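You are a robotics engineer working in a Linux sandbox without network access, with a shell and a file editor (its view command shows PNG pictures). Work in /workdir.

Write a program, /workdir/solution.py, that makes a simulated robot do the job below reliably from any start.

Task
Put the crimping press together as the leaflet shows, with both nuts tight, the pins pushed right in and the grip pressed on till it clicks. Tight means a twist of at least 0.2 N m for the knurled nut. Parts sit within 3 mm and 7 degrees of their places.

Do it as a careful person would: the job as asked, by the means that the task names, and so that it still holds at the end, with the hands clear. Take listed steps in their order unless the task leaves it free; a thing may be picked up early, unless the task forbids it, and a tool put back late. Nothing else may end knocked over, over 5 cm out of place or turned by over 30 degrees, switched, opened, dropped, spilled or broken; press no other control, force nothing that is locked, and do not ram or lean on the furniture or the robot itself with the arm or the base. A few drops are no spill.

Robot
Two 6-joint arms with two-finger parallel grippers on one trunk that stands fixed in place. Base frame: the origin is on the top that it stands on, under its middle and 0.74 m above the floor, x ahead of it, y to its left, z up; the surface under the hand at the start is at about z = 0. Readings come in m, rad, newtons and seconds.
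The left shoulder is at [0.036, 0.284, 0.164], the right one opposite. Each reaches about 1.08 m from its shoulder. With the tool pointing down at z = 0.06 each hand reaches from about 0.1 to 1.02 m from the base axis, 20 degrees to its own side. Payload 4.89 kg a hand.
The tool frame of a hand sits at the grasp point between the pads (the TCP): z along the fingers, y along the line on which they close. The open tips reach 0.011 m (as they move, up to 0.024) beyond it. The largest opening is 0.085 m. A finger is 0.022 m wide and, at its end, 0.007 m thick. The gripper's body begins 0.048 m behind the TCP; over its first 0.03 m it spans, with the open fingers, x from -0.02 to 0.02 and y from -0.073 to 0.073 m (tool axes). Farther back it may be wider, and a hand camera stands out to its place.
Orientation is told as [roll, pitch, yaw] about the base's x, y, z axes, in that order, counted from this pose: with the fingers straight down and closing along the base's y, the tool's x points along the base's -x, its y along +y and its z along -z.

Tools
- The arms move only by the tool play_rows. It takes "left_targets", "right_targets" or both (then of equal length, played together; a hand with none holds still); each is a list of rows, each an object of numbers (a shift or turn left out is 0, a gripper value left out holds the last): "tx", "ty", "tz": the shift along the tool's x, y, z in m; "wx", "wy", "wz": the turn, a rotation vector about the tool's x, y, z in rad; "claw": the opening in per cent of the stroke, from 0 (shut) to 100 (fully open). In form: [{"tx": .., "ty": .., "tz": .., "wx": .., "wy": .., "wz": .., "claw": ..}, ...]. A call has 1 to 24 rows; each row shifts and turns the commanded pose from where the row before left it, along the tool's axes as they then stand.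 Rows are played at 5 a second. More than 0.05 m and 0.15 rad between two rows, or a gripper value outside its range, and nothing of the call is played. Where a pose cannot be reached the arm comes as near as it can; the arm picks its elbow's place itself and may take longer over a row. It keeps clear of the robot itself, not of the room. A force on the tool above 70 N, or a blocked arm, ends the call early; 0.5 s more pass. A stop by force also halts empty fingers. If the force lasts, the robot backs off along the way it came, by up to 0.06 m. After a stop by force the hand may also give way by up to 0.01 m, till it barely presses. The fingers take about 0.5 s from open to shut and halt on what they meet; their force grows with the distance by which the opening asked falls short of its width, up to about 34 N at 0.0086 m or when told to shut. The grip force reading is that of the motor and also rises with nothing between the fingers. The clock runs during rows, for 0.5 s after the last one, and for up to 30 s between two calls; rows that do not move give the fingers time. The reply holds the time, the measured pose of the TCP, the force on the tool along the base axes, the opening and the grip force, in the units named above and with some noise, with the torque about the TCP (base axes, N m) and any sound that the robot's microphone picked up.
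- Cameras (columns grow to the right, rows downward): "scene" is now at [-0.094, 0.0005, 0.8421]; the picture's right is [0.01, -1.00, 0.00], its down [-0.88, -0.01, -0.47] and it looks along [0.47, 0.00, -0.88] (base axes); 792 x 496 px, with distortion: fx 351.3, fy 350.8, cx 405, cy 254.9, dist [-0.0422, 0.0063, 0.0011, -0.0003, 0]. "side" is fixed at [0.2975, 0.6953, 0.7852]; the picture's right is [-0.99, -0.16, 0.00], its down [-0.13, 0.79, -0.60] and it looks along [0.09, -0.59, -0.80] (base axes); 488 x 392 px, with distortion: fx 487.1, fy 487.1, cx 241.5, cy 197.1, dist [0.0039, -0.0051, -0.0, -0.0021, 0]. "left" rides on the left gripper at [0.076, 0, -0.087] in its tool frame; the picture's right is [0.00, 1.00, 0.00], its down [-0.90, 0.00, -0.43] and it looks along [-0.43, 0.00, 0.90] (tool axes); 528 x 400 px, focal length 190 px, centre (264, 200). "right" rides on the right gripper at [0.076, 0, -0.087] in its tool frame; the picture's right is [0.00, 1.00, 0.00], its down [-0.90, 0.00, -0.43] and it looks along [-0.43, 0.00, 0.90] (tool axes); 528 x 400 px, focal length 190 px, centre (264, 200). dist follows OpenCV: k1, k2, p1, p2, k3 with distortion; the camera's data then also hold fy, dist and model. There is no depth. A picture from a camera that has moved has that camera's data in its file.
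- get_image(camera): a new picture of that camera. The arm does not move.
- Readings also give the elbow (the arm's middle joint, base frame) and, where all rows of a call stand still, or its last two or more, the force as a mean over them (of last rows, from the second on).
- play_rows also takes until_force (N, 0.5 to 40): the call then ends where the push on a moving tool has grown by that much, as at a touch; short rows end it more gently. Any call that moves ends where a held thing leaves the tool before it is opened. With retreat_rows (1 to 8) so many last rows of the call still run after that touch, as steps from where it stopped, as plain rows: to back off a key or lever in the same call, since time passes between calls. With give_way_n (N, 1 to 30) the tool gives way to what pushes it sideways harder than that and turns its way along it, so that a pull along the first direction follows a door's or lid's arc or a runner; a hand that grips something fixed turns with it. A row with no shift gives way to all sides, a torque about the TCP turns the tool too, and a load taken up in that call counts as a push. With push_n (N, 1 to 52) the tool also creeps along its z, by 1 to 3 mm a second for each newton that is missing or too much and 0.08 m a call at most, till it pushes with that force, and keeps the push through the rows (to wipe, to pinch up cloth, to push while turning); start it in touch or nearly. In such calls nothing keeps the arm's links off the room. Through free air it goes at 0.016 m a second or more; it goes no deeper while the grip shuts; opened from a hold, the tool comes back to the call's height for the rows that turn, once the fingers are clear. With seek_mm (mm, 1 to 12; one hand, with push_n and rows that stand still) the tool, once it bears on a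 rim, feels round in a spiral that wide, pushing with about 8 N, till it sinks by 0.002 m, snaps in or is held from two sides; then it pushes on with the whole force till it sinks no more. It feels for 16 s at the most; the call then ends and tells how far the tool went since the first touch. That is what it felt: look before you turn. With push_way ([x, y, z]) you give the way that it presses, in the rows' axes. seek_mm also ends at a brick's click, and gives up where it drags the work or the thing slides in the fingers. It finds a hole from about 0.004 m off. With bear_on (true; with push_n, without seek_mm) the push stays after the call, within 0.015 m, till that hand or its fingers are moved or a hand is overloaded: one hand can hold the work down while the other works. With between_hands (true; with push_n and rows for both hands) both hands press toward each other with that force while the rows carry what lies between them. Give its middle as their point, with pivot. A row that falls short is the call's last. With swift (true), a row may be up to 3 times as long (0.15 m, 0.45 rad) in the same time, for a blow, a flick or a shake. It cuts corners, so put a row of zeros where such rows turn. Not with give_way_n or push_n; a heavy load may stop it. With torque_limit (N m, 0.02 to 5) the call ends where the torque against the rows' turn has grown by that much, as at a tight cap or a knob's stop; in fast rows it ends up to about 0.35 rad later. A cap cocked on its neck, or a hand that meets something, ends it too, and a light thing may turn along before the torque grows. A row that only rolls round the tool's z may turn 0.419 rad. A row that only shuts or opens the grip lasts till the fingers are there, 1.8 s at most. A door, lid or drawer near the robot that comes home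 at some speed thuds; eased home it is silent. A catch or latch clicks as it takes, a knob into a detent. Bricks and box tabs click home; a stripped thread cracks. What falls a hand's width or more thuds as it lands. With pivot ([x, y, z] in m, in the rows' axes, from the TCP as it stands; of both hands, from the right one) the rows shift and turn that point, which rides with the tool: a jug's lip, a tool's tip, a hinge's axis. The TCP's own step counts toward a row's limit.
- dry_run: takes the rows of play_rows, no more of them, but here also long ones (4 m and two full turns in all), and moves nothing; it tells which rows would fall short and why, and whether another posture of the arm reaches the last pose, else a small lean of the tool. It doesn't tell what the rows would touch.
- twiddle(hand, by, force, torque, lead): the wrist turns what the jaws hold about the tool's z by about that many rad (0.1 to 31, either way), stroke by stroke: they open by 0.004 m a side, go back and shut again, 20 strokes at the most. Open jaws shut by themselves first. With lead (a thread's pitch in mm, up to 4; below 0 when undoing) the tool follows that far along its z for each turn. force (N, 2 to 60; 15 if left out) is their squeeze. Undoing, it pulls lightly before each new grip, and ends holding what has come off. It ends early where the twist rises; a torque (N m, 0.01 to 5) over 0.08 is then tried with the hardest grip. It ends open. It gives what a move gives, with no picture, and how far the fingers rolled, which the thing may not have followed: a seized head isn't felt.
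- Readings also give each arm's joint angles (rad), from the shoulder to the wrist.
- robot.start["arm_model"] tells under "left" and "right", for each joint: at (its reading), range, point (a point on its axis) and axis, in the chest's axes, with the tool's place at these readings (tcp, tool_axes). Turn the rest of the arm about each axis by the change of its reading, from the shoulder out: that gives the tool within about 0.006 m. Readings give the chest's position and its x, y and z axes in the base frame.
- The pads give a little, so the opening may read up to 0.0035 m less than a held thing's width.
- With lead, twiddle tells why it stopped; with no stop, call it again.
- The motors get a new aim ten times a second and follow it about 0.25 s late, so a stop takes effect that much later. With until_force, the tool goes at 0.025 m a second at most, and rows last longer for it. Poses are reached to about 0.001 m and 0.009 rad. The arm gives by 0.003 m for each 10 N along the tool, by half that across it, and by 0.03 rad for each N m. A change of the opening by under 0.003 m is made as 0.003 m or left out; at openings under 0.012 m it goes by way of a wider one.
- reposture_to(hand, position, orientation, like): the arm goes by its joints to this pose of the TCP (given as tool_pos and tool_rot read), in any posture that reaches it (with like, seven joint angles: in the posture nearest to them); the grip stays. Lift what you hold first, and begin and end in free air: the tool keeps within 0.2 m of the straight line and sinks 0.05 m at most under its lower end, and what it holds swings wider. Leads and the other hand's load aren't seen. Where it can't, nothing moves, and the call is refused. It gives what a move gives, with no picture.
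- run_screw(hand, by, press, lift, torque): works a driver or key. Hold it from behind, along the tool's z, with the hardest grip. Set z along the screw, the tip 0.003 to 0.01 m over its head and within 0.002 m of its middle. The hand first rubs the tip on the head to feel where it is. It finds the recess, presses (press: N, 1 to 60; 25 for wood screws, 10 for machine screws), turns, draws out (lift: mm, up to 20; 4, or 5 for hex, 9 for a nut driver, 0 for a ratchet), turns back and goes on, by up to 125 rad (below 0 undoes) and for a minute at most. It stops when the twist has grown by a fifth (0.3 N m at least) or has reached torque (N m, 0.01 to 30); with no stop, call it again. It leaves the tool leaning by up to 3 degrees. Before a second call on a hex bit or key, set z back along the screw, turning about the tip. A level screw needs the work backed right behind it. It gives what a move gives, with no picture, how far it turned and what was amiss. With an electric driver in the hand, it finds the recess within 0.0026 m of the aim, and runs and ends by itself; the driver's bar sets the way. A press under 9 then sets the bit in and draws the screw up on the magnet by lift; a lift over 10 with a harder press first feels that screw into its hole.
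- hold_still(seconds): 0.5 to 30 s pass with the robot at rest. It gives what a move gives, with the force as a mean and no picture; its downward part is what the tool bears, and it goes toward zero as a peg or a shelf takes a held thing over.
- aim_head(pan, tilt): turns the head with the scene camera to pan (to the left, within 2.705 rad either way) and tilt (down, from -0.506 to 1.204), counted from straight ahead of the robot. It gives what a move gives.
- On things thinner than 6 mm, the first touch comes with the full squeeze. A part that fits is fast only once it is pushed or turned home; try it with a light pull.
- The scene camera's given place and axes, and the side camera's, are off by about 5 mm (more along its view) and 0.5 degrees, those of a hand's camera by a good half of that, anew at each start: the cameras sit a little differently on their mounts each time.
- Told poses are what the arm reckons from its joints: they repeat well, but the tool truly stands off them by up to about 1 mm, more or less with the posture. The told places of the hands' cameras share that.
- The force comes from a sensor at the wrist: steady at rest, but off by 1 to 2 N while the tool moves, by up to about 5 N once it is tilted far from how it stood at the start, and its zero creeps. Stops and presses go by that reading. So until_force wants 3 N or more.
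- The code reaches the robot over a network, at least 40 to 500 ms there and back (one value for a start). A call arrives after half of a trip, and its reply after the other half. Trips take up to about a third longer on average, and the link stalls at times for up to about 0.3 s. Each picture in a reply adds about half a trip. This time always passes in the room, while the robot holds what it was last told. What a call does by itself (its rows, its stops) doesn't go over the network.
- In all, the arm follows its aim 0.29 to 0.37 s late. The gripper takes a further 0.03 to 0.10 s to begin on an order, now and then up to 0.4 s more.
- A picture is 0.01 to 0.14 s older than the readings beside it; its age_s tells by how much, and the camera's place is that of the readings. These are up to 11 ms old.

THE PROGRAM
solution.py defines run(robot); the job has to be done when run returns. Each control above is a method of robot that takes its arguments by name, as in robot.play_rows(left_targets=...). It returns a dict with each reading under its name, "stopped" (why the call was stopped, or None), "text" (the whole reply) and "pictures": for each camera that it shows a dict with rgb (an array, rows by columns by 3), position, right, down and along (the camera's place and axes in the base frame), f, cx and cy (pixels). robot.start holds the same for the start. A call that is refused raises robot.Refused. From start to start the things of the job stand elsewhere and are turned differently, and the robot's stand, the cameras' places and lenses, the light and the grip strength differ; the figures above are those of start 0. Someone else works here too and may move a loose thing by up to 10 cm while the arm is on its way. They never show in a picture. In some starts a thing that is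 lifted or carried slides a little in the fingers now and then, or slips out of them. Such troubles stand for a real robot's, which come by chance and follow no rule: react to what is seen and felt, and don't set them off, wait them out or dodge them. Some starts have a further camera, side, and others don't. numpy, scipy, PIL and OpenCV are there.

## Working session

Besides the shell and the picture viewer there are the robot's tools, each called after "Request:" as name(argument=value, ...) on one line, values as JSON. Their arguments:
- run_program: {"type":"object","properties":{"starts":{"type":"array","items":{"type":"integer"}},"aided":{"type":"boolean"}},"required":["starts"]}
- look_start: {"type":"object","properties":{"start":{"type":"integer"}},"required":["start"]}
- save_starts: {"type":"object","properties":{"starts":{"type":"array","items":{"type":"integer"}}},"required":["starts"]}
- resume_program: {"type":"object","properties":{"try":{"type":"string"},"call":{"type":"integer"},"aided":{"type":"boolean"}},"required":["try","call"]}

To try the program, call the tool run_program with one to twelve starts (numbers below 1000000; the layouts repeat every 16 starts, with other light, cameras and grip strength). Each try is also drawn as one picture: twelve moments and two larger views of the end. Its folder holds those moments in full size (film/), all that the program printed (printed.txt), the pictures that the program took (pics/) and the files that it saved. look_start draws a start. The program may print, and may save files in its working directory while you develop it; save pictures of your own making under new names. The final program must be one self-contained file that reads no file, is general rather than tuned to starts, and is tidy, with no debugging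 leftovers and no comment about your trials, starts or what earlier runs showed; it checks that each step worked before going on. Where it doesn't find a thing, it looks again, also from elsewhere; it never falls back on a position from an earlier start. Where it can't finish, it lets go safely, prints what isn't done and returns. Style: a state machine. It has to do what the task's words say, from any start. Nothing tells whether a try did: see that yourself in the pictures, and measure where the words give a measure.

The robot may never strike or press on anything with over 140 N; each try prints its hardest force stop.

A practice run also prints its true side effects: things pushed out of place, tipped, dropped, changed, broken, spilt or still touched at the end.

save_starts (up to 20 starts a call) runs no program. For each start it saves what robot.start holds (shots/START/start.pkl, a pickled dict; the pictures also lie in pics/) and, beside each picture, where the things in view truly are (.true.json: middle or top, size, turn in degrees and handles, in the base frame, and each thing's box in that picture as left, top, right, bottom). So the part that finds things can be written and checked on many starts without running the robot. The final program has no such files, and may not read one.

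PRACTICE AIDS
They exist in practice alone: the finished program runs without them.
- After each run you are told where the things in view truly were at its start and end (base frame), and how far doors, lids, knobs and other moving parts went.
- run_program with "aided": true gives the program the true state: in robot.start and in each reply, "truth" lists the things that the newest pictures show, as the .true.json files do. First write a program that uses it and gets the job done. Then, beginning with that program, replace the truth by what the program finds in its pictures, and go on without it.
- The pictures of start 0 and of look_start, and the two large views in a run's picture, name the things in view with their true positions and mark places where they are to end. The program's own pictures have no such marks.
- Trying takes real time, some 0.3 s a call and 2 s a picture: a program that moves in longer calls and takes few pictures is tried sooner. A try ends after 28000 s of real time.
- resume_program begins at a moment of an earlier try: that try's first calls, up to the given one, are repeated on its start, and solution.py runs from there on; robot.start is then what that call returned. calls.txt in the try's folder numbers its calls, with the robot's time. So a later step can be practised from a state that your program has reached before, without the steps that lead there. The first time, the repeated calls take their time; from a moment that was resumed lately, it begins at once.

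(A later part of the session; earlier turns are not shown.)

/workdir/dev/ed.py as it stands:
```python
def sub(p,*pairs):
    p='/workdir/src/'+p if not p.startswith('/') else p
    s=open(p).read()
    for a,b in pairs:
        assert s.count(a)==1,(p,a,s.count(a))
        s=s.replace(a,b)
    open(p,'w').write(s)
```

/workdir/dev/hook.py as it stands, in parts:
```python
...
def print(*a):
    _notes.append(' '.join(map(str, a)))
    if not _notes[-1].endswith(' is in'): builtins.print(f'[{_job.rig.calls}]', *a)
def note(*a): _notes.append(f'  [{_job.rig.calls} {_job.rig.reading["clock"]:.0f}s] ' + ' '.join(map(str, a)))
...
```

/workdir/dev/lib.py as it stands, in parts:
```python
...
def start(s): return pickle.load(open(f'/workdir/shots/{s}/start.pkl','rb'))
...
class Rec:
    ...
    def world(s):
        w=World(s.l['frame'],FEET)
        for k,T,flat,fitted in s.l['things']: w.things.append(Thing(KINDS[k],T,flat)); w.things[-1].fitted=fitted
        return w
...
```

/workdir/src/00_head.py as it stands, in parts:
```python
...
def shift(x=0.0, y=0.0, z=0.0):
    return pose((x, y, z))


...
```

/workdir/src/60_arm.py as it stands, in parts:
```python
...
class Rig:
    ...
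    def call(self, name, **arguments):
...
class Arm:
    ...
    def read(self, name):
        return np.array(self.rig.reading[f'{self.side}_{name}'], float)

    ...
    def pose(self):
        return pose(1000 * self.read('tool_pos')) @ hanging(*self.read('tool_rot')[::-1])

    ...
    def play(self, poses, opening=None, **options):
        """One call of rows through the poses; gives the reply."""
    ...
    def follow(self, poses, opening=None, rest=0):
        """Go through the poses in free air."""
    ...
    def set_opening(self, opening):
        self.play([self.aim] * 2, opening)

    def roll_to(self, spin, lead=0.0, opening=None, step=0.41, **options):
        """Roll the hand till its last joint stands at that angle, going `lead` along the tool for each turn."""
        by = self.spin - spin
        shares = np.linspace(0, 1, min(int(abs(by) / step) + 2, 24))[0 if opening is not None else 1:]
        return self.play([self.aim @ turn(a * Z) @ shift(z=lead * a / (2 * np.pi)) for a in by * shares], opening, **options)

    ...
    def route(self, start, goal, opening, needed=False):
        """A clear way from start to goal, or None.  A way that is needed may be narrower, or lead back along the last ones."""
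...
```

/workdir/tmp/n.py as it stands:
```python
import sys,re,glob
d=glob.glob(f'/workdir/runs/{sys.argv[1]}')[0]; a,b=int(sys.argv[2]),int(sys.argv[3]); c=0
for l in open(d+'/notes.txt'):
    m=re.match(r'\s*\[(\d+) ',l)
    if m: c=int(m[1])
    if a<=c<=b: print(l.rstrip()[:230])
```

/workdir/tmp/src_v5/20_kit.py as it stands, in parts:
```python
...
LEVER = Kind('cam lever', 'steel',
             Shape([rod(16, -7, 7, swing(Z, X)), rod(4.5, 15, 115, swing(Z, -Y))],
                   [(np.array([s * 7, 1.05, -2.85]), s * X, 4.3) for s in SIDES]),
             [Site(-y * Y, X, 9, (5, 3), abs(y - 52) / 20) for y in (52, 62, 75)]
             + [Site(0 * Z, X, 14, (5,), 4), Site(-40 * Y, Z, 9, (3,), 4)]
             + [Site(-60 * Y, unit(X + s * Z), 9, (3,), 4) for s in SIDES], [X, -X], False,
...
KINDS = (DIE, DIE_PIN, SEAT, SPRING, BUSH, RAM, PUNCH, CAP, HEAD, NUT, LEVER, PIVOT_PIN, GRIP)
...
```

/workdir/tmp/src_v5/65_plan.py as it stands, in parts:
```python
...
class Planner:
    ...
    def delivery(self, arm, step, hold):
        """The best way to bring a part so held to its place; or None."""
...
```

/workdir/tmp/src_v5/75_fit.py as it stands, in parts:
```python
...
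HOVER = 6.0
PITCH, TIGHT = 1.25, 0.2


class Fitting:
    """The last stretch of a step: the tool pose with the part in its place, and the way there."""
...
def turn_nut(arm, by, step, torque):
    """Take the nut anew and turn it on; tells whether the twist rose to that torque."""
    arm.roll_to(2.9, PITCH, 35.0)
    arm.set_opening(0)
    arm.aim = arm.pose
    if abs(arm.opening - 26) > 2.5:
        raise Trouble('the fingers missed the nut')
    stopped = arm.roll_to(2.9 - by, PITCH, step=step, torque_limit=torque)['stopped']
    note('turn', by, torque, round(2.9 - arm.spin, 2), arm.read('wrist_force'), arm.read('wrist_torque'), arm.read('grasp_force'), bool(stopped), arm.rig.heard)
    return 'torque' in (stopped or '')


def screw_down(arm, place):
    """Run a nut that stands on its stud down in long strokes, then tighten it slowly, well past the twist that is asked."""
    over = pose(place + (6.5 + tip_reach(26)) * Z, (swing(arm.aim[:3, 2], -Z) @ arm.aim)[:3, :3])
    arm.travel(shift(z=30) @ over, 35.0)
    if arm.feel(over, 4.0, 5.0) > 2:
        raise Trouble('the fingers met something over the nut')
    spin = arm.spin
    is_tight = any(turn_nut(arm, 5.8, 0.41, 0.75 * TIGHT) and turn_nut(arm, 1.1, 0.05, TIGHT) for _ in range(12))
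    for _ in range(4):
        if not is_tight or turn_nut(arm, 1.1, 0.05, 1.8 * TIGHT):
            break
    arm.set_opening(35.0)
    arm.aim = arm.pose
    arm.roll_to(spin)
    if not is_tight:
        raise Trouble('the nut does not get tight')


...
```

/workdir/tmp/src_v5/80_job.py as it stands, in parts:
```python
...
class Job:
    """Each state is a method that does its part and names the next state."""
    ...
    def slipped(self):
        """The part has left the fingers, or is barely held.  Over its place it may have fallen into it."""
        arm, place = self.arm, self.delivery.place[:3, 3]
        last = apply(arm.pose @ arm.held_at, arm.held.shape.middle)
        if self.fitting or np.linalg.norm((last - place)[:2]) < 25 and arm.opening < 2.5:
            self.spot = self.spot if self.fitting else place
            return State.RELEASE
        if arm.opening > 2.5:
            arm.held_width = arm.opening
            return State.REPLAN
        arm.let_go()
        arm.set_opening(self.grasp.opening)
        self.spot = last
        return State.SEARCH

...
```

```bash
cd /workdir && export OMP_NUM_THREADS=1 && cat > tmp/ed1.py <<'EOF'
exec(open('dev/ed.py').read())
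sub('75_fit.py',
("PITCH, TIGHT = 1.25, 0.2","PITCH, TIGHT = 1.25, 0.2\nWOUND_UP = 2.85"),
("arm.roll_to(2.9, PITCH, 35.0)","arm.roll_to(WOUND_UP, PITCH, 35.0)"),
("arm.roll_to(2.9 - by,","arm.roll_to(WOUND_UP - by,"),
("round(2.9 - arm.spin, 2)","round(WOUND_UP - arm.spin, 2)"),
("turn_nut(arm, 5.8, 0.41,","turn_nut(arm, 2 * WOUND_UP, 0.41,"),
)
EOF
python3 tmp/ed1.py; python3 tmp/n.py 022_start100 230 250; echo ...;python3 tmp/n.py 022_start100 368 395; echo; python3 tmp/n.py 022_start110 190 228; echo; python3 tmp/n.py 022_start112 262 330; echo;  python3 tmp/n.py 022_start115 120 148
```

```text
  [230 475s] advance 4.0 left 4.72 <[-0.19  0.04 -0.07] [-2  2  1]> [-0.5  0.   0.5] [ 0.   -0.08  0.02]
  [231 477s] advance -5.4 left 0.82 <[-0.37  0.15 -0.14] [0 2 1]> [0.4 0.3 1.1] [-0.05 -0.03  0.03]
  [234 481s] frame 0.38 [ 0.21 -0.35  0.03] [-0.3   0.01  2.29]
  [234 481s] check [63.32  0.4  -0.51] [65.89  0.41 -1.43]
the thrust cap is in
  [234 481s] == press head  right cost 4.0 hold 0.0 lean 0->0 short 0.0 [401. -65.  29.]
  [236 486s] refit 1 43 0.05 [ 3.76 -4.59 -0.09] 0.1 True
the press head is not where it was
  [242 497s] gone pivot pin [ 300.49 -240.47   24.5 ] -0.14 [ 296.79 -240.9    26.57]
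  [242 497s] gone press head [400.59 -64.94  28.82] 0.0 [405.03 -72.78  29.31]
  [242 497s] search [400.59 -64.94  28.82] lacks []
  [242 497s] == press head  right cost 3.9 hold 0.0 lean 0->0 short 0.0 [ 406. -125.   29.]
  [246 510s] refit 2 1486 0.69 [ 0.15 -0.1  -0.34] 0.4 True
  [249 515s] grip 30.7 30.8 <[0.36 0.59 0.41] [-7  0 -1]> [-0.6 -0.7  2.1] 38.0
...
  [368 783s] advance 27 left 27.34 <[-0.2  -0.22  0.  ] [-3 -1 -3]> [ 0.1  0.4 -0.4] [-0.07  0.02  0.  ]
  [369 784s] advance 20 left 19.54 <[-0.2  -0.01  0.  ] [5 1 4]> [ 0.4  0.2 -0.9] [-0.06  0.06  0.  ]
  [370 786s] advance 4.0 left 3.84 <[-0.41  0.22  0.  ] [5 1 4]> [-0.2  0.4 -0.6] [-0.08  0.03  0.03]
  [371 788s] advance -4.6 left -1.16 <[-0.71  0.13  0.01] [ 5 -1  4]> [0.4 1.2 0.9] [-0.04  0.04  0.01]
  [374 792s] frame 0.24 [0.07 0.83 0.46] [ 0.01  0.05 -0.09]
  [374 792s] check [111.25   0.38  -0.01] [111.25   0.38  -0.01]
the cam lever is in
there is no way to take the pivot pin as it seems to lie
  [380 836s] search [ 282.11 -264.65   15.81] lacks []
  [380 836s] == pivot pin  right cost 6.8 hold 1.9 lean 4->20 short 0.0 [ 296. -240.   27.]
  [385 855s] refit 2 144 0.38 [ 0.53 -0.04  0.27] 0.2 True
  [388 861s] grip 18.0 18 <[1.08 0.15 0.3 ] [2 5 1]> [ 0.1 -0.3  1.1] 37.8
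  [391 869s] frame 0.23 [0.32 0.03 0.16] [ 0.4  -0.   -0.79]
  [391 869s] in hand 107 114 0.49 0.54 drift 2.2 <[-4.95  0.55 -0.7 ] [11 43  1]>
  [393 874s] frame 0.36 [ 0.12 -0.05  0.07] [0.21 1.6  0.69]
  [393 874s] witness 124 125 0.37 0.38 <[0.52 0.48 0.27] [  9 -19   0]>

  [192 380s] grip 30.0 30 <[ 0.46  0.   -0.43] [4 1 4]> [-0.8  1.   1.2] 27.0
  [196 390s] frame 0.53 [-0.22 -0.45  0.34] [-0.01 -0.92 -1.22]
  [196 390s] in hand 549 905 0.8 1.26 drift 3.5 <[-0.03 -0.07  4.5 ] [ 4  5 -1]>
  [199 398s] frame 0.35 [ 0.29 -0.08  0.37] [-0.35 -0.13  0.25]
  [199 398s] witness 708 1245 0.64 1.09 <[-0.05 -0.09  4.42] [ 3 10 -1]>
the ram plate has slid in the fingers
  [202 408s] advance 70.0 left 69.95 <[-0.04  0.35  0.  ] [-3  4  0]> [-0.2  0.1 -1.5] [-0.02 -0.04  0.  ]
  [203 410s] advance 63.0 left 63.05 <[ 0.26 -0.07  0.  ] [-3  4  0]> [-0.2 -0.4 -1.6] [ 0.07 -0.04  0.01]
  [204 411s] advance 39.0 left 39.45 <[-0.03  0.28  0.  ] [-3  4  0]> [-0.7  0.  -1.7] [ 0.   -0.11  0.  ]
  [205 413s] advance 32.0 left 32.35 <[-0.22  0.26  0.  ] [-3  4  0]> [-0.5 -0.2 -1.8] [ 0.03 -0.08  0.01]
  [206 414s] advance 19 left 19.15 <[-0.12  0.13  0.  ] [-3  4  0]> [-0.1 -0.1 -1.5] [ 0.01 -0.02  0.02]
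  [207 416s] advance 12 left 12.55 <[-0.21  0.42  0.  ] [-3  4  0]> [-0.4 -0.2 -1.7] [ 0.02 -0.06  0.  ]
  [208 417s] advance 4.0 left 4.15 <[-0.01  0.3   0.  ] [-4  2  0]> [-0.4  0.  -0.7] [-0.04 -0.06  0.  ]
  [209 418s] advance -5.4 left 4.15 <[-0.01  0.3   0.  ] [-4  2  0]> [-0.2 -0.3 -0.7] [ 0.01 -0.04  0.01]
  [210 420s] advance -6.359999999999999 left 3.95 <[-0.01  0.3   0.  ] [-2  1  0]> [ 0.2 -0.3 -1.5] [0.04 0.02 0.  ]
INSERT: the ram plate stopped 3.9 mm short of its place
  [213 426s] frame 0.49 [ 0.17 -0.29  0.21] [-0.    0.46  0.65]
  [213 426s] in hand 612 897 0.86 1.24 drift 3.1 <[-0.03 -0.08  4.04] [ 0 -3  0]>
  [215 432s] frame 0.3 [ 0.23 -0.23  0.08] [ 1.24  1.   -0.63]
  [215 432s] witness 691 1312 0.56 1.05 <[-0.03 -0.09  4.06] [ 1 -3  0]>
the ram plate has slid in the fingers
  [218 440s] advance 70.0 left 69.71 <[ 0.13 -0.19 -0.  ] [ 3 -2  2]> [-0.4 -0.1 -2. ] [ 0.   -0.06  0.01]
  [219 441s] advance 63.0 left 63.11 <[0.23 0.9  0.01] [ 3 -3 -6]> [-0.4  0.  -1.4] [-0.01 -0.07  0.  ]
  [220 443s] advance 39.0 left 39.01 <[0.34 0.78 0.01] [ 3 -3 -6]> [-0.3 -0.3 -1.9] [ 0.04 -0.05  0.01]
  [221 445s] advance 32.0 left 32.01 <[0.35 0.38 0.  ] [ 3 -3 -6]> [-0.3  0.1 -1.4] [ 0.   -0.05  0.01]
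  [222 446s] advance 19 left 18.91 <[0.25 0.77 0.01] [ 3 -3 -6]> [-0.3 -0.7 -1.8] [ 0.1  -0.05  0.02]
  [223 448s] advance 12 left 11.61 <[0.36 0.36 0.  ] [ 3 -3 -6]> [-0.7 -0.4 -1.4] [ 0.04 -0.07 -0.02]
  [224 449s] advance 4.0 left 3.91 <[0.06 0.36 0.  ] [ 3 -3 -6]> [-0.6  0.1 -1.3] [-0.03 -0.08  0.01]
  [225 451s] advance -5.4 left -0.09 <[0.26 0.45 0.  ] [ 3 -3 -6]> [-0.5 -0.4 -1.9] [ 0.05 -0.07  0.01]
  [228 455s] frame 0.45 [-0.06 -0.18  0.09] [-0.02  0.35  0.73]
  [228 455s] check [691.62   1.09   0.13] [687.28   1.08  -0.25]
the ram plate is in
  [228 455s] == crimping punch  left cost 2.6 hold 0.0 lean 0->0 short 2 [510. 332.  25.]

  [262 612s] advance -5.4 left -0.29 <[-0.59  0.04 -0.1 ] [-2  3  2]> [-0.2  0.4  0.3] [-0.07 -0.03 -0.03]
  [265 616s] frame 0.4 [0.06 0.27 0.01] [ 0.1  -0.01 -0.37]
  [265 616s] check [77.64  0.39 -0.31] [74.89  0.37  0.55]
the thrust cap is in
  [265 616s] == press head  left cost 4.4 hold 0.0 lean 0->0 short 0.0 [472.   8.  29.]
  [268 626s] refit 1 795 0.87 [ 0.12 -0.35 -0.07] 0.1 True
  [271 632s] grip 30.8 30.8 <[-0.45  0.12 -0.65] [-3  0 -1]> [ 0.1 -0.4  0.3] 36.1
PICK: the press head slipped from the fingers
ALIGN: the press head slipped from the fingers
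  [276 643s] frame 0.5 [ 0.57 -0.09  0.04] [ 0.   -0.24 -0.55]
  [276 643s] check [-260.85   -0.34   -1.2 ] [-247.54   -0.33   -4.02]
  [280 652s] frame 0.5 [ 0.57 -0.09  0.04] [ 0.   -0.24 -0.55]
  [280 652s] frame 0.5 [ 0.43 -0.07  0.07] [ 0.05 -0.28 -0.58]
  [280 652s] frame 0.4 [ 0.   -0.3  -0.01] [-1.34  0.07 -1.37]
  [280 652s] check [-1356.07    -0.45    -0.84] [-1181.95    -0.37    12.97]
the press head is not in its place
  [287 670s] search [319.75  34.75 124.86] lacks ['press head']
  [321 738s] survey [319.86  34.81  -0.14] lacks []
  [321 738s] == press head  right cost 4.5 hold 0.0 lean 0->0 short 0.0 [471.   8.  29.]
  [326 755s] refit 2 1699 0.76 [ 0.19  0.04 -0.82] 0.3 True
  [329 761s] grip 30.8 30.8 <[-0.32  0.09 -0.26] [ 4 -1  1]> [-0.3 -1.1 -0.1] 35.9

  [120 256s] frame 0.29 [ 0.76 -0.47  0.31] [ 1.05  0.02 -2.49]
  [120 256s] check [63.43  0.43 -0.02] [55.99  0.47 -3.04]
the return spring is in
  [120 256s] == return spring  left cost 3.5 hold 0.0 lean 0->0 short 17.0 [512. 247.  20.]
  [123 265s] refit 1 113 0.57 [-1.1  -0.33 -0.03] 0.1 True
  [126 270s] grip 21.3 21.0 <[-0.45  0.15  0.25] [ 1 -2  5]> [0.3 0.9 0.3] 25.2
  [129 277s] frame 0.39 [0.1  0.33 0.06] [-0.14  0.01  0.21]
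  [129 277s] in hand 84 168 0.3 0.64 drift 7.1 <[ 0.49 -0.49 -8.56] [-11 -49   0]>
  [131 283s] frame 0.33 [-0.07  0.41  0.47] [ 0.74 -0.6   0.65]
  [131 283s] witness 74 175 0.21 0.52 <[  1.5   -0.43 -11.29] [ -9 -37   0]>
the return spring has slid in the fingers
  [134 292s] advance 114.0 left 114.11 <[-0.22  0.27 -0.01] [-5  5 -4]> [-0.1  0.7  0. ] [-0.09 -0.01  0.01]
  [135 293s] advance 107.0 left 106.71 <[ 0.19 -0.42  0.  ] [-3 -2  4]> [0.5 1.4 0.1] [-0.2   0.07  0.01]
  [136 295s] advance 83.0 left 82.61 <[-0.1   0.38 -0.  ] [-3 -4  4]> [ 0.   0.8 -0.2] [-0.11  0.01  0.02]
  [137 297s] advance 76.0 left 76.31 <[-0.3   0.19 -0.01] [-3 -4  4]> [0.6 1.2 0.4] [-0.16  0.06  0.02]
INSERT: the return spring slipped from the fingers
  [141 302s] frame 0.41 [0.15 0.34 0.04] [ 0.3  -0.01 -1.06]
  [141 302s] check [47.63  0.41 -0.13] [40.53  0.43 -3.08]
  [145 310s] frame 0.41 [0.15 0.34 0.04] [ 0.3  -0.01 -1.06]
  [145 310s] frame 0.34 [-0.07  0.4  -0.19] [ 1.21 -0.46 -1.37]
  [145 310s] frame 0.34 [-0.03  0.16  0.18] [-0.38 -0.66  0.49]
  [145 310s] check [233.1   0.6   0.2] [233.1   0.6   0.2]
the return spring is in
  [145 310s] == guide bush  right cost 2.4 hold 0.0 lean 0->0 short 0.0 [393. -74.  18.]
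  [148 320s] refit 1 118 0.39 [-0.29 -0.04 -0.15] 0.0 True
```

```bash
cd /workdir && export OMP_NUM_THREADS=1 && cat > tmp/ed1.py <<'EOF'
exec(open('dev/ed.py').read())
sub('80_job.py',
("""        arm, place = self.arm, self.delivery.place[:3, 3]
        last =""","""        arm, place = self.arm, self.delivery.place[:3, 3]
        self.rig.call('hold_still', seconds=1.0)
        last ="""),
)
EOF
python3 tmp/ed1.py; cat > dev/e11.py <<'EOF'
# stress test: let parts go at random moments of the carry
DROP = {k: 0.35 for k in KINDS}; DROP[LEVER] = 0.0
_align, _dropped, _rng = Job.align, set(), None
def _truth(job, name):
    tr = getattr(job.rig, 'truth', None)
    return [(np.round(1000 * np.array(t['centre'])).astype(int).tolist(), t.get('tilt')) for t in (tr['things'] if isinstance(tr, dict) else tr or []) if t['name'] == name]
def align(self):
    global _rng
    if _rng is None: _rng = np.random.default_rng(int(self.rig.robot.start['pictures']['scene']['rgb'].sum()) + SEED)
    arm, key = self.arm, len(self.todo)
    if key not in _dropped:
        _dropped.add(key)
        if _rng.random() < DROP[self.step.kind]:
            poses = arm.route(arm.aim, shift(z=4) @ Fitting(arm, self.step, self.world.frame, self.delivery).start, arm.opening, True)
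            if poses:
                k = int(_rng.integers(1, len(poses) + 1)); head, tail = poses[:max(k - 2, 0)], (poses + poses[-1:] * 2)[max(k - 2, 0):k + 1]
                if head: arm.follow(head)
                arm.play(tail, arm.held_width + 8)
                print('DROP', self.step.kind.name, k, len(poses), arm.pose[:3, 3].round())
                self.rig.call('get_image', camera='scene'); note('TRUE', _truth(self, self.step.kind.name))
                self.rig.call('hold_still', seconds=2); self.rig.call('get_image', camera='scene'); print('TRUE', _truth(self, self.step.kind.name))
                arm.set_opening(0)
    return _align(self)
Job.align = align
SEED = 0
EOF
python3 dev/mk.py dev/e11.py; python3 - <<'EOF'
import json,glob
print(open(glob.glob('/workdir/shots/0/pics/*scene.true.json')[0]).read()[:700])
EOF
```

```text
2291 lines
{"time_s": 0.0, "things": [{"name": "anvil die", "centre": [0.225, 0.086, 0.02], "size": [0.036, 0.036, 0.022], "yaw": 84.0, "tilt": 0, "foot_top_z": [0.009, 0.031], "box": [364, 292, 381, 309]}, {"name": "die pin", "centre": [0.463, 0.215, 0.057], "size": [0.014, 0.014, 0.032], "yaw": -90.0, "tilt": 0, "foot_top_z": [0.041, 0.073], "box": [325, 208, 331, 216]}, {"name": "spring seat", "centre": [0.222, 0.377, 0.015], "size": [0.024, 0.024, 0.012], "yaw": -91.0, "tilt": 0, "foot_top_z": [0.009, 0.021], "box": [251, 296, 263, 306]}, {"name": "return spring", "centre": [0.279, -0.133, 0.029], "size": [0.022, 0.021, 0.04], "yaw": -119.0, "tilt": 0, "foot_top_z": [0.009, 0.049], "box": [454, 272
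```

Request:
run_program(starts=[128,129,130,131,133,134,135,137,138,139,140,141], aided=true)

```text
start 128: the program ran to its end; ended at 1460 s after 655 calls; force stops 0; side effects: none; picture: runs/023_start128/film.png
truly, at the start (base frame, m): anvil die middle [0.225, 0.086, 0.02], turned 84.0 degrees; die pin middle [0.463, 0.215, 0.057], turned -90.0 degrees; spring seat middle [0.222, 0.377, 0.015], turned -91.0 degrees; return spring middle [0.279, -0.133, 0.029], turned -119.0 degrees; guide bush middle [0.392, -0.013, 0.019], turned 88.0 degrees; spring seat middle [0.243, 0.325, 0.015], turned -141.0 degrees; return spring middle [0.329, 0.178, 0.029], turned -148.0 degrees; guide bush middle [0.438, 0.164, 0.019], turned -158.0 degrees; ram plate middle [0.392, 0.407, 0.017], turned -6.0 degrees; crimping punch middle [0.537, 0.284, 0.007], turned -117.0 degrees; thrust cap middle [0.224, -0.278, 0.025], turned -80.0 degrees; press head middle [0.472, 0.008, 0.029], turned -93.0 degrees; cam lever middle [0.435, -0.196, 0.047], turned -90.0 degrees; pivot pin middle [0.35, -0.14, 0.025], turned -90.0 degrees; knurled nut middle [0.2, -0.133, 0.01], turned -70.0 degrees; knurled nut middle [0.317, -0.19, 0.017], turned -26.0 degrees
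truly, at the end (base frame, m): anvil die middle [0.32, 0.035, 0.044], turned 90.0 degrees; die pin middle [0.294, 0.035, 0.035], turned -74.0 degrees; spring seat middle [0.321, -0.041, 0.039], turned -46.0 degrees; return spring middle [0.321, -0.04, 0.065], turned -144.0 degrees; guide bush middle [0.32, -0.041, 0.094], turned 119.0 degrees; spring seat middle [0.32, 0.111, 0.039], turned -108.0 degrees; return spring middle [0.32, 0.111, 0.065], turned -114.0 degrees; guide bush middle [0.32, 0.111, 0.094], turned -123.0 degrees; ram plate middle [0.32, 0.036, 0.097], turned -90.0 degrees; crimping punch middle [0.32, 0.035, 0.089], turned 178.0 degrees; thrust cap middle [0.32, 0.035, 0.124], turned -169.0 degrees; press head middle [0.32, 0.035, 0.145], turned -90.0 degrees; cam lever middle [0.32, -0.011, 0.173], turned -89.0 degrees; pivot pin middle [0.314, 0.035, 0.152], turned -89.0 degrees; knurled nut middle [0.32, 0.111, 0.146], turned -119.0 degrees; knurled nut middle [0.32, -0.041, 0.146], turned -75.0 degrees
[40] DROP anvil die 3 6 [283.  36. 102.]
[43] TRUE [([225, 86, 20], 0)]
[44] ALIGN: the anvil die slipped from the fingers
[98] DROP spring seat 5 12 [287. 263. 196.]
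[101] TRUE [([222, 377, 15], 0), ([243, 325, 15], 0)]
[102] ALIGN: the spring seat slipped from the fingers
[192] DROP guide bush 8 9 [320. 111. 195.]
[195] TRUE [([392, -13, 19], 0), ([359, 123, 43], 0)]
[196] ALIGN: the guide bush slipped from the fingers
[204] the guide bush is not in its place
[239] DROP guide bush 3 12 [393. -12. 199.]
[242] TRUE [([391, -13, 19], 0), ([320, 111, 94], 0)]
[243] ALIGN: the guide bush slipped from the fingers
[293] there is no way to take the crimping punch as it seems to lie
[386] DROP thrust cap 13 16 [323.  35. 234.]
[389] TRUE [([269, -130, 19], 109)]
[390] ALIGN: the thrust cap slipped from the fingers
[398] the thrust cap is not in its place
[454] DROP press head 7 11 [358.  27. 228.]
[457] TRUE [([380, 24, 29], 0)]
[458] ALIGN: the press head slipped from the fingers
[501] the knurled nut has slid in the fingers
[655] the press is assembled
[655] clock 1459.6 real 2893 cpu 205

start 129: the program ran to its end; ended at 1281 s after 593 calls; force stops 0; side effects: none; picture: runs/023_start129/film.png
truly, at the start (base frame, m): anvil die middle [0.211, 0.154, 0.02], turned -65.0 degrees; die pin middle [0.463, 0.115, 0.057], turned -90.0 degrees; spring seat middle [0.314, 0.106, 0.015], turned -71.0 degrees; return spring middle [0.447, 0.264, 0.029], turned 167.0 degrees; guide bush middle [0.424, 0.125, 0.019], turned 151.0 degrees; spring seat middle [0.274, 0.151, 0.015], turned 67.0 degrees; return spring middle [0.325, 0.157, 0.029], turned -90.0 degrees; guide bush middle [0.449, 0.071, 0.019], turned 48.0 degrees; ram plate middle [0.256, 0.299, 0.017], turned 153.0 degrees; crimping punch middle [0.428, 0.176, 0.034], turned -176.0 degrees; thrust cap middle [0.213, -0.417, 0.025], turned 155.0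 degrees; press head middle [0.395, -0.056, 0.029], turned 92.0 degrees; cam lever middle [0.435, -0.297, 0.047], turned -90.0 degrees; pivot pin middle [0.35, -0.24, 0.025], turned -90.0 degrees; knurled nut middle [0.199, -0.205, 0.009], turned -30.0 degrees; knurled nut middle [0.255, -0.28, 0.017], turned -90.0 degrees
truly, at the end (base frame, m): anvil die middle [0.32, -0.065, 0.044], turned -90.0 degrees; die pin middle [0.294, -0.065, 0.035], turned -59.0 degrees; spring seat middle [0.32, 0.011, 0.039], turned -51.0 degrees; return spring middle [0.321, -0.141, 0.065], turned 178.0 degrees; guide bush middle [0.32, -0.141, 0.094], turned 158.0 degrees; spring seat middle [0.32, -0.141, 0.039], turned 109.0 degrees; return spring middle [0.32, 0.012, 0.065], turned -43.0 degrees; guide bush middle [0.32, 0.011, 0.094], turned 138.0 degrees; ram plate middle [0.32, -0.065, 0.097], turned 90.0 degrees; crimping punch middle [0.32, -0.065, 0.089], turned -166.0 degrees; thrust cap middle [0.32, -0.065, 0.124], turned 123.0 degrees; press head middle [0.424, -0.071, 0.033], turned 133.0 degrees; cam lever middle [0.435, -0.296, 0.047], turned -90.0 degrees; pivot pin middle [0.346, -0.24, 0.027], turned -90.0 degrees; knurled nut middle [0.199, -0.205, 0.009], turned -30.0 degrees; knurled nut middle [0.255, -0.28, 0.017], turned -90.0 degrees
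[40] DROP anvil die 9 10 [281. -65.  78.]
[43] TRUE [([275, -33, 44], 0)]
[44] ALIGN: the anvil die slipped from the fingers
[64] ALIGN: the anvil die slipped from the fingers
[176] DROP return spring 8 11 [320.  11. 218.]
[179] TRUE [([447, 264, 29], 0), ([329, 98, 29], 0)]
[180] ALIGN: the return spring slipped from the fingers
[188] the return spring is not in its place
[232] the guide bush is not where it was
[284] DROP ram plate 12 17 [335.  14. 222.]
[287] TRUE [([330, 132, 17], 0)]
[288] ALIGN: the ram plate slipped from the fingers
[342] PICK: the thrust cap slipped from the fingers
[359] DROP thrust cap 1 21 [ 234. -406.  131.]
[362] TRUE [([213, -418, 25], 0)]
[363] ALIGN: the thrust cap slipped from the fingers
[396] DROP press head 13 30 [389. -92. 228.]
[399] TRUE [([424, -71, 33], 115)]
[400] ALIGN: the press head slipped from the fingers
[451] the press head is not where it was
[495] the press head is not where it was
[540] the press head is not where it was
[586] the press head is not where it was
[592] the press head is not to be found
[593] not done: press head, knurled nut, knurled nut, cam lever, pivot pin, grip
[593] clock 1281.2 real 2021 cpu 241

start 130: the program ran to its end; ended at 1656 s after 641 calls; force stops 0; side effects: none; picture: runs/023_start130/film.png
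truly, at the start (base frame, m): anvil die middle [0.423, 0.214, 0.02], turned 101.0 degrees; die pin middle [0.463, 0.115, 0.057], turned -90.0 degrees; spring seat middle [0.203, 0.08, 0.011], turned -19.0 degrees; return spring middle [0.308, -0.201, 0.029], turned 129.0 degrees; guide bush middle [0.388, -0.073, 0.019], turned -88.0 degrees; spring seat middle [0.242, 0.179, 0.015], turned -24.0 degrees; return spring middle [0.336, 0.145, 0.029], turned -136.0 degrees; guide bush middle [0.404, 0.035, 0.019], turned -148.0 degrees; ram plate middle [0.34, 0.292, 0.017], turned -82.0 degrees; crimping punch middle [0.512, 0.228, 0.025], turned 136.0 degrees; thrust cap middle [0.144, -0.327, 0.016], turned -180.0 degrees; press head middle [0.45, -0.065, 0.029], turned -90.0 degrees; cam lever middle [0.435, -0.297, 0.047], turned -90.0 degrees; pivot pin middle [0.35, -0.24, 0.025], turned -90.0 degrees; knurled nut middle [0.23, -0.104, 0.017], turned -41.0 degrees; knurled nut middle [0.283, -0.276, 0.017], turned 134.0 degrees
truly, at the end (base frame, m): anvil die middle [0.32, -0.065, 0.044], turned 90.0 degrees; die pin middle [0.294, -0.064, 0.035], turned -60.0 degrees; spring seat middle [0.32, 0.011, 0.039], turned 36.0 degrees; return spring middle [0.32, -0.142, 0.065], turned 109.0 degrees; guide bush middle [0.32, -0.141, 0.094], turned -104.0 degrees; spring seat middle [0.32, -0.14, 0.039], turned -96.0 degrees; return spring middle [0.321, 0.012, 0.065], turned -109.0 degrees; guide bush middle [0.32, 0.011, 0.094], turned -120.0 degrees; ram plate middle [0.32, -0.065, 0.097], turned -90.0 degrees; crimping punch middle [0.32, -0.065, 0.089], turned 148.0 degrees; thrust cap middle [0.32, -0.065, 0.124], turned 119.0 degrees; press head middle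 [0.32, -0.064, 0.145], turned -90.0 degrees; cam lever middle [0.32, -0.11, 0.173], turned -92.0 degrees; pivot pin middle [0.314, -0.064, 0.152], turned -90.0 degrees; knurled nut middle [0.32, 0.011, 0.146], turned -92.0 degrees; knurled nut middle [0.32, -0.141, 0.146], turned 14.0 degrees
[77] DROP spring seat 7 10 [279.  28. 192.]
[80] TRUE [([240, 67, 15], 0), ([242, 179, 15], 0)]
[81] ALIGN: the spring seat slipped from the fingers
[118] DROP spring seat 10 15 [313. -56. 218.]
[121] TRUE [([320, 11, 39], 0), ([288, 54, 15], 0)]
[122] ALIGN: the spring seat slipped from the fingers
[159] PICK: the return spring slipped from the fingers
[274] ALIGN: the crimping punch slipped from the fingers
[386] ALIGN: the knurled nut slipped from the fingers
[515] DROP pivot pin 1 15 [ 298. -260.   73.]
[518] TRUE [([330, -273, 17], 82)]
[519] ALIGN: the pivot pin slipped from the fingers
[528] there is no way to take the pivot pin as it seems to lie
[535] there is no way to take the pivot pin as it seems to lie
[542] there is no way to take the pivot pin as it seems to lie
[549] there is no way to take the pivot pin as it seems to lie
[556] there is no way to take the pivot pin as it seems to lie
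[563] there is no way to take the pivot pin as it seems to lie
[641] the press is assembled
[641] clock 1655.7 real 3256 cpu 436

start 131: the program ran to its end; ended at 389 s after 196 calls; force stops 0; side effects: none; picture: runs/023_start131/film.png
truly, at the start (base frame, m): anvil die middle [0.22, 0.08, 0.02], turned 57.0 degrees; die pin middle [0.463, 0.115, 0.057], turned -90.0 degrees; spring seat middle [0.279, 0.079, 0.015], turned 138.0 degrees; return spring middle [0.512, 0.247, 0.02], turned 101.0 degrees; guide bush middle [0.429, 0.081, 0.019], turned -69.0 degrees; spring seat middle [0.214, 0.252, 0.015], turned -122.0 degrees; return spring middle [0.23, -0.037, 0.029], turned -46.0 degrees; guide bush middle [0.393, -0.074, 0.019], turned -122.0 degrees; ram plate middle [0.348, 0.321, 0.016], turned -23.0 degrees; crimping punch middle [0.324, 0.184, 0.034], turned 134.0 degrees; thrust cap middle [0.285, -0.342, 0.025], turned 146.0 degrees; press head middle [0.482, -0.166, 0.029], turned 89.0 degrees; cam lever middle [0.435, -0.296, 0.047], turned -90.0 degrees; pivot pin middle [0.35, -0.24, 0.025], turned -90.0 degrees; knurled nut middle [0.23, -0.104, 0.017], turned -102.0 degrees; knurled nut middle [0.249, -0.267, 0.017], turned -100.0 degrees
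truly, at the end (base frame, m): anvil die middle [0.32, -0.065, 0.044], turned 90.0 degrees; die pin middle [0.464, 0.131, 0.062], turned -2.0 degrees; spring seat middle [0.279, 0.079, 0.015], turned 138.0 degrees; return spring middle [0.512, 0.247, 0.02], turned 101.0 degrees; guide bush middle [0.429, 0.081, 0.019], turned -69.0 degrees; spring seat middle [0.214, 0.252, 0.015], turned -122.0 degrees; return spring middle [0.23, -0.037, 0.029], turned -46.0 degrees; guide bush middle [0.393, -0.074, 0.019], turned -122.0 degrees; ram plate middle [0.348, 0.321, 0.016], turned -23.0 degrees; crimping punch middle [0.324, 0.184, 0.034], turned 134.0 degrees; thrust cap middle [0.285, -0.342, 0.025], turned 146.0 degrees; press head middle [0.482, -0.166, 0.029], turned 89.0 degrees; cam lever middle [0.435, -0.296, 0.047], turned -90.0 degrees; pivot pin middle [0.35, -0.24, 0.025], turned -90.0 degrees; knurled nut middle [0.23, -0.104, 0.017], turned -102.0 degrees; knurled nut middle [0.249, -0.267, 0.017], turned -100.0 degrees
[58] DROP die pin 4 11 [386.  18. 162.]
[61] TRUE [([464, 131, 62], 90)]
[62] ALIGN: the die pin slipped from the fingers
[195] the die pin is not to be found
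[196] not done: die pin, spring seat, spring seat, return spring, return spring, guide bush, guide bush, ram plate, crimping punch, thrust cap, press head, knurled nut, knurled nut, cam lever, pivot pin, grip
[196] clock 388.6 real 737 cpu 80

start 133: the program ran to its end; ended at 1374 s after 643 calls; force stops 0; side effects: none; picture: runs/023_start133/film.png
truly, at the start (base frame, m): anvil die middle [0.275, 0.205, 0.02], turned -179.0 degrees; die pin middle [0.463, 0.215, 0.057], turned -90.0 degrees; spring seat middle [0.211, 0.008, 0.015], turned 168.0 degrees; return spring middle [0.235, 0.055, 0.029], turned 1.0 degrees; guide bush middle [0.491, 0.168, 0.019], turned 37.0 degrees; spring seat middle [0.423, 0.3, 0.015], turned 160.0 degrees; return spring middle [0.228, 0.135, 0.029], turned 123.0 degrees; guide bush middle [0.389, 0.18, 0.019], turned 42.0 degrees; ram plate middle [0.3, 0.403, 0.017], turned -49.0 degrees; crimping punch middle [0.199, 0.251, 0.025], turned 69.0 degrees; thrust cap middle [0.27, -0.272, 0.025], turned 25.0 degrees; press head middle [0.45, 0.035, 0.029], turned -90.0 degrees; cam lever middle [0.435, -0.197, 0.047], turned -90.0 degrees; pivot pin middle [0.35, -0.14, 0.025], turned -90.0 degrees; knurled nut middle [0.309, -0.097, 0.017], turned 107.0 degrees; knurled nut middle [0.245, -0.17, 0.017], turned 145.0 degrees
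truly, at the end (base frame, m): anvil die middle [0.32, 0.036, 0.044], turned -90.0 degrees; die pin middle [0.294, 0.035, 0.035], turned -104.0 degrees; spring seat middle [0.32, 0.111, 0.039], turned -138.0 degrees; return spring middle [0.321, -0.04, 0.065], turned 41.0 degrees; guide bush middle [0.32, -0.041, 0.094], turned 54.0 degrees; spring seat middle [0.32, -0.041, 0.039], turned 167.0 degrees; return spring middle [0.32, 0.112, 0.065], turned 140.0 degrees; guide bush middle [0.32, 0.111, 0.094], turned 60.0 degrees; ram plate middle [0.32, 0.035, 0.097], turned -90.0 degrees; crimping punch middle [0.32, 0.035, 0.089], turned 146.0 degrees; thrust cap middle [0.32, 0.036, 0.124], turned -6.0 degrees; press head middle [0.32, 0.036, 0.145], turned -90.0 degrees; cam lever middle [0.32, -0.011, 0.173], turned -91.0 degrees; pivot pin middle [0.314, 0.036, 0.152], turned -91.0 degrees; knurled nut middle [0.32, 0.111, 0.146], turned 159.0 degrees; knurled nut middle [0.32, -0.041, 0.146], turned 174.0 degrees
[58] DROP die pin 7 11 [289.  35. 162.]
[61] TRUE [([389, 110, 25], 0)]
[62] ALIGN: the die pin slipped from the fingers
[70] the die pin is not in its place
[124] DROP spring seat 10 16 [386.  60. 196.]
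[127] TRUE [([320, 111, 39], 0), ([420, 163, 15], 0)]
[128] ALIGN: the spring seat slipped from the fingers
[165] DROP return spring 4 10 [251. 126. 218.]
[168] TRUE [([235, 55, 29], 0), ([227, 136, 29], 0)]
[169] ALIGN: the return spring slipped from the fingers
[277] DROP crimping punch 2 16 [200. 248. 199.]
[280] TRUE [([198, 251, 25], 0)]
[281] ALIGN: the crimping punch slipped from the fingers
[316] DROP thrust cap 8 16 [ 324. -130.  231.]
[319] TRUE [([283, -244, 25], 0)]
[320] ALIGN: the thrust cap slipped from the fingers
[355] DROP press head 5 10 [406.  36. 228.]
[358] TRUE [([450, 35, 29], 0)]
[359] ALIGN: the press head slipped from the fingers
[372] the press head is not where it was
[455] DROP knurled nut 8 11 [321. -40. 195.]
[458] TRUE [([320, 111, 146], 0), ([274, -102, 22], 90)]
[459] ALIGN: the knurled nut slipped from the fingers
[467] the knurled nut is not in its place
[596] DROP grip 3 8 [ 374. -173.  139.]
[599] TRUE []
[600] ALIGN: the grip slipped from the fingers
[643] the press is assembled
[643] clock 1374.2 real 2731 cpu 176

start 134: the program ran to its end; ended at 1331 s after 634 calls; force stops 0; side effects: none; picture: runs/023_start134/film.png
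truly, at the start (base frame, m): anvil die middle [0.223, -0.016, 0.02], turned 141.0 degrees; die pin middle [0.463, 0.115, 0.057], turned -90.0 degrees; spring seat middle [0.203, 0.09, 0.012], turned 57.0 degrees; return spring middle [0.325, 0.095, 0.029], turned -90.0 degrees; guide bush middle [0.488, 0.008, 0.019], turned -50.0 degrees; spring seat middle [0.425, 0.199, 0.015], turned 74.0 degrees; return spring middle [0.284, 0.074, 0.029], turned 95.0 degrees; guide bush middle [0.385, 0.12, 0.019], turned -19.0 degrees; ram plate middle [0.28, 0.284, 0.017], turned 145.0 degrees; crimping punch middle [0.481, 0.259, 0.034], turned -61.0 degrees; thrust cap middle [0.177, -0.399, 0.016], turned -55.0 degrees; press head middle [0.427, -0.099, 0.029], turned -90.0 degrees; cam lever middle [0.435, -0.297, 0.047], turned -90.0 degrees; pivot pin middle [0.35, -0.24, 0.025], turned -90.0 degrees; knurled nut middle [0.194, -0.249, 0.013], turned -89.0 degrees; knurled nut middle [0.231, -0.298, 0.017], turned -10.0 degrees
truly, at the end (base frame, m): anvil die middle [0.32, -0.065, 0.044], turned 90.0 degrees; die pin middle [0.295, -0.065, 0.035], turned 58.0 degrees; spring seat middle [0.321, 0.011, 0.039], turned -145.0 degrees; return spring middle [0.32, -0.141, 0.065], turned -58.0 degrees; guide bush middle [0.32, -0.141, 0.094], turned -6.0 degrees; spring seat middle [0.32, -0.141, 0.039], turned 89.0 degrees; return spring middle [0.321, 0.011, 0.065], turned 125.0 degrees; guide bush middle [0.32, 0.011, 0.094], turned 17.0 degrees; ram plate middle [0.32, -0.065, 0.097], turned 90.0 degrees; crimping punch middle [0.321, -0.065, 0.089], turned -24.0 degrees; thrust cap middle [0.321, -0.065, 0.124], turned -57.0 degrees; press head middle [0.321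, -0.065, 0.145], turned -90.0 degrees; cam lever middle [0.321, -0.112, 0.173], turned -92.0 degrees; pivot pin middle [0.315, -0.065, 0.152], turned 88.0 degrees; knurled nut middle [0.32, -0.141, 0.146], turned -65.0 degrees; knurled nut middle [0.32, 0.011, 0.146], turned -60.0 degrees
[39] DROP anvil die 4 11 [249. -37. 101.]
[42] TRUE [([223, -16, 20], 0)]
[43] ALIGN: the anvil die slipped from the fingers
[66] the anvil die has slid in the fingers
[109] DROP die pin 7 11 [288. -66. 160.]
[112] TRUE [([388, 11, 25], 0)]
[113] ALIGN: the die pin slipped from the fingers
[121] the die pin is not in its place
[163] DROP spring seat 1 12 [200.  84. 149.]
[166] TRUE [([230, 100, 15], 180), ([425, 199, 15], 0)]
[167] ALIGN: the spring seat slipped from the fingers
[255] DROP guide bush 10 10 [322.  11. 196.]
[258] TRUE [([488, 8, 19], 0), ([320, 11, 94], 0)]
[259] ALIGN: the guide bush slipped from the fingers
[276] DROP guide bush 4 11 [461. -27. 198.]
[279] TRUE [([487, 8, 19], 0), ([320, 11, 94], 0)]
[280] ALIGN: the guide bush slipped from the fingers
[317] DROP ram plate 16 16 [319. -69. 193.]
[320] TRUE [([320, -65, 97], 0)]
[321] ALIGN: the ram plate slipped from the fingers
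[329] the ram plate has to be put in anew
[358] DROP crimping punch 11 14 [320. -65. 184.]
[361] TRUE [([402, 30, 34], 0)]
[362] ALIGN: the crimping punch slipped from the fingers
[370] the crimping punch is not in its place
[578] DROP pivot pin 11 15 [252. -66. 247.]
[581] TRUE [([228, -284, 17], 82)]
[582] ALIGN: the pivot pin slipped from the fingers
[634] the press is assembled
[634] clock 1330.8 real 2582 cpu 176

start 135: the program ran to its end; ended at 1263 s after 565 calls; force stops 0; side effects: none; picture: runs/023_start135/film.png
truly, at the start (base frame, m): anvil die middle [0.231, 0.101, 0.02], turned 35.0 degrees; die pin middle [0.463, 0.115, 0.057], turned -90.0 degrees; spring seat middle [0.321, 0.061, 0.015], turned 85.0 degrees; return spring middle [0.221, 0.045, 0.029], turned 102.0 degrees; guide bush middle [0.403, -0.155, 0.019], turned 123.0 degrees; spring seat middle [0.229, 0.254, 0.015], turned -114.0 degrees; return spring middle [0.427, 0.204, 0.029], turned 43.0 degrees; guide bush middle [0.397, 0.139, 0.019], turned 11.0 degrees; ram plate middle [0.376, 0.291, 0.017], turned -29.0 degrees; crimping punch middle [0.51, 0.197, 0.025], turned -92.0 degrees; press head middle [0.45, -0.065, 0.029], turned -90.0 degrees; cam lever middle [0.435, -0.296, 0.047], turned -90.0 degrees; pivot pin middle [0.35, -0.24, 0.025], turned -90.0 degrees; knurled nut middle [0.214, -0.178, 0.017], turned 126.0 degrees; knurled nut middle [0.293, -0.259, 0.017], turned 81.0 degrees; lever grip middle [0.367, -0.334, 0.021], turned -57.0 degrees
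truly, at the end (base frame, m): anvil die middle [0.32, -0.065, 0.044], turned 90.0 degrees; die pin middle [0.294, -0.065, 0.035], turned -89.0 degrees; spring seat middle [0.32, 0.011, 0.039], turned 109.0 degrees; return spring middle [0.32, 0.011, 0.065], turned 140.0 degrees; guide bush middle [0.32, -0.141, 0.094], turned 95.0 degrees; spring seat middle [0.32, -0.141, 0.039], turned -78.0 degrees; return spring middle [0.319, -0.141, 0.065], turned 63.0 degrees; guide bush middle [0.32, 0.011, 0.094], turned 41.0 degrees; ram plate middle [0.32, -0.065, 0.097], turned -90.0 degrees; crimping punch middle [0.319, -0.065, 0.089], turned -76.0 degrees; press head middle [0.319, -0.064, 0.145], turned -90.0 degrees; cam lever middle [0.32, -0.11, 0.173], turned -90.0 degrees; pivot pin middle [0.314, -0.064, 0.152], turned -90.0 degrees; knurled nut middle [0.32, 0.011, 0.146], turned 77.0 degrees; knurled nut middle [0.32, -0.141, 0.146], turned 93.0 degrees; lever grip middle [0.32, -0.173, 0.195], turned 83.0 degrees
[58] DROP die pin 5 11 [357. -12. 161.]
[61] TRUE [([441, 79, 25], 0)]
[62] ALIGN: the die pin slipped from the fingers
[96] PICK: the fingers missed the spring seat
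[115] DROP spring seat 2 11 [400.  97. 195.]
[118] TRUE [([401, 97, 15], 0), ([229, 254, 15], 0)]
[119] ALIGN: the spring seat slipped from the fingers
[283] DROP thrust cap 14 21 [ 348. -183.  212.]
[286] TRUE [([316, -268, 25], 0)]
[287] ALIGN: the thrust cap slipped from the fingers
[387] DROP knurled nut 8 9 [ 319. -140.  192.]
[390] TRUE [([320, 11, 146], 0), ([314, -180, 17], 0)]
[391] ALIGN: the knurled nut slipped from the fingers
[399] the knurled nut is not in its place
[411] APPROACH: the left arm fell short
[523] DROP grip 8 14 [ 354. -244.  171.]
[526] TRUE []
[527] ALIGN: the grip slipped from the fingers
[565] the press is assembled
[565] clock 1263.2 real 2471 cpu 178

start 137: the program ran to its end; ended at 1664 s after 780 calls; force stops 0; side effects: none; picture: runs/023_start137/film.png
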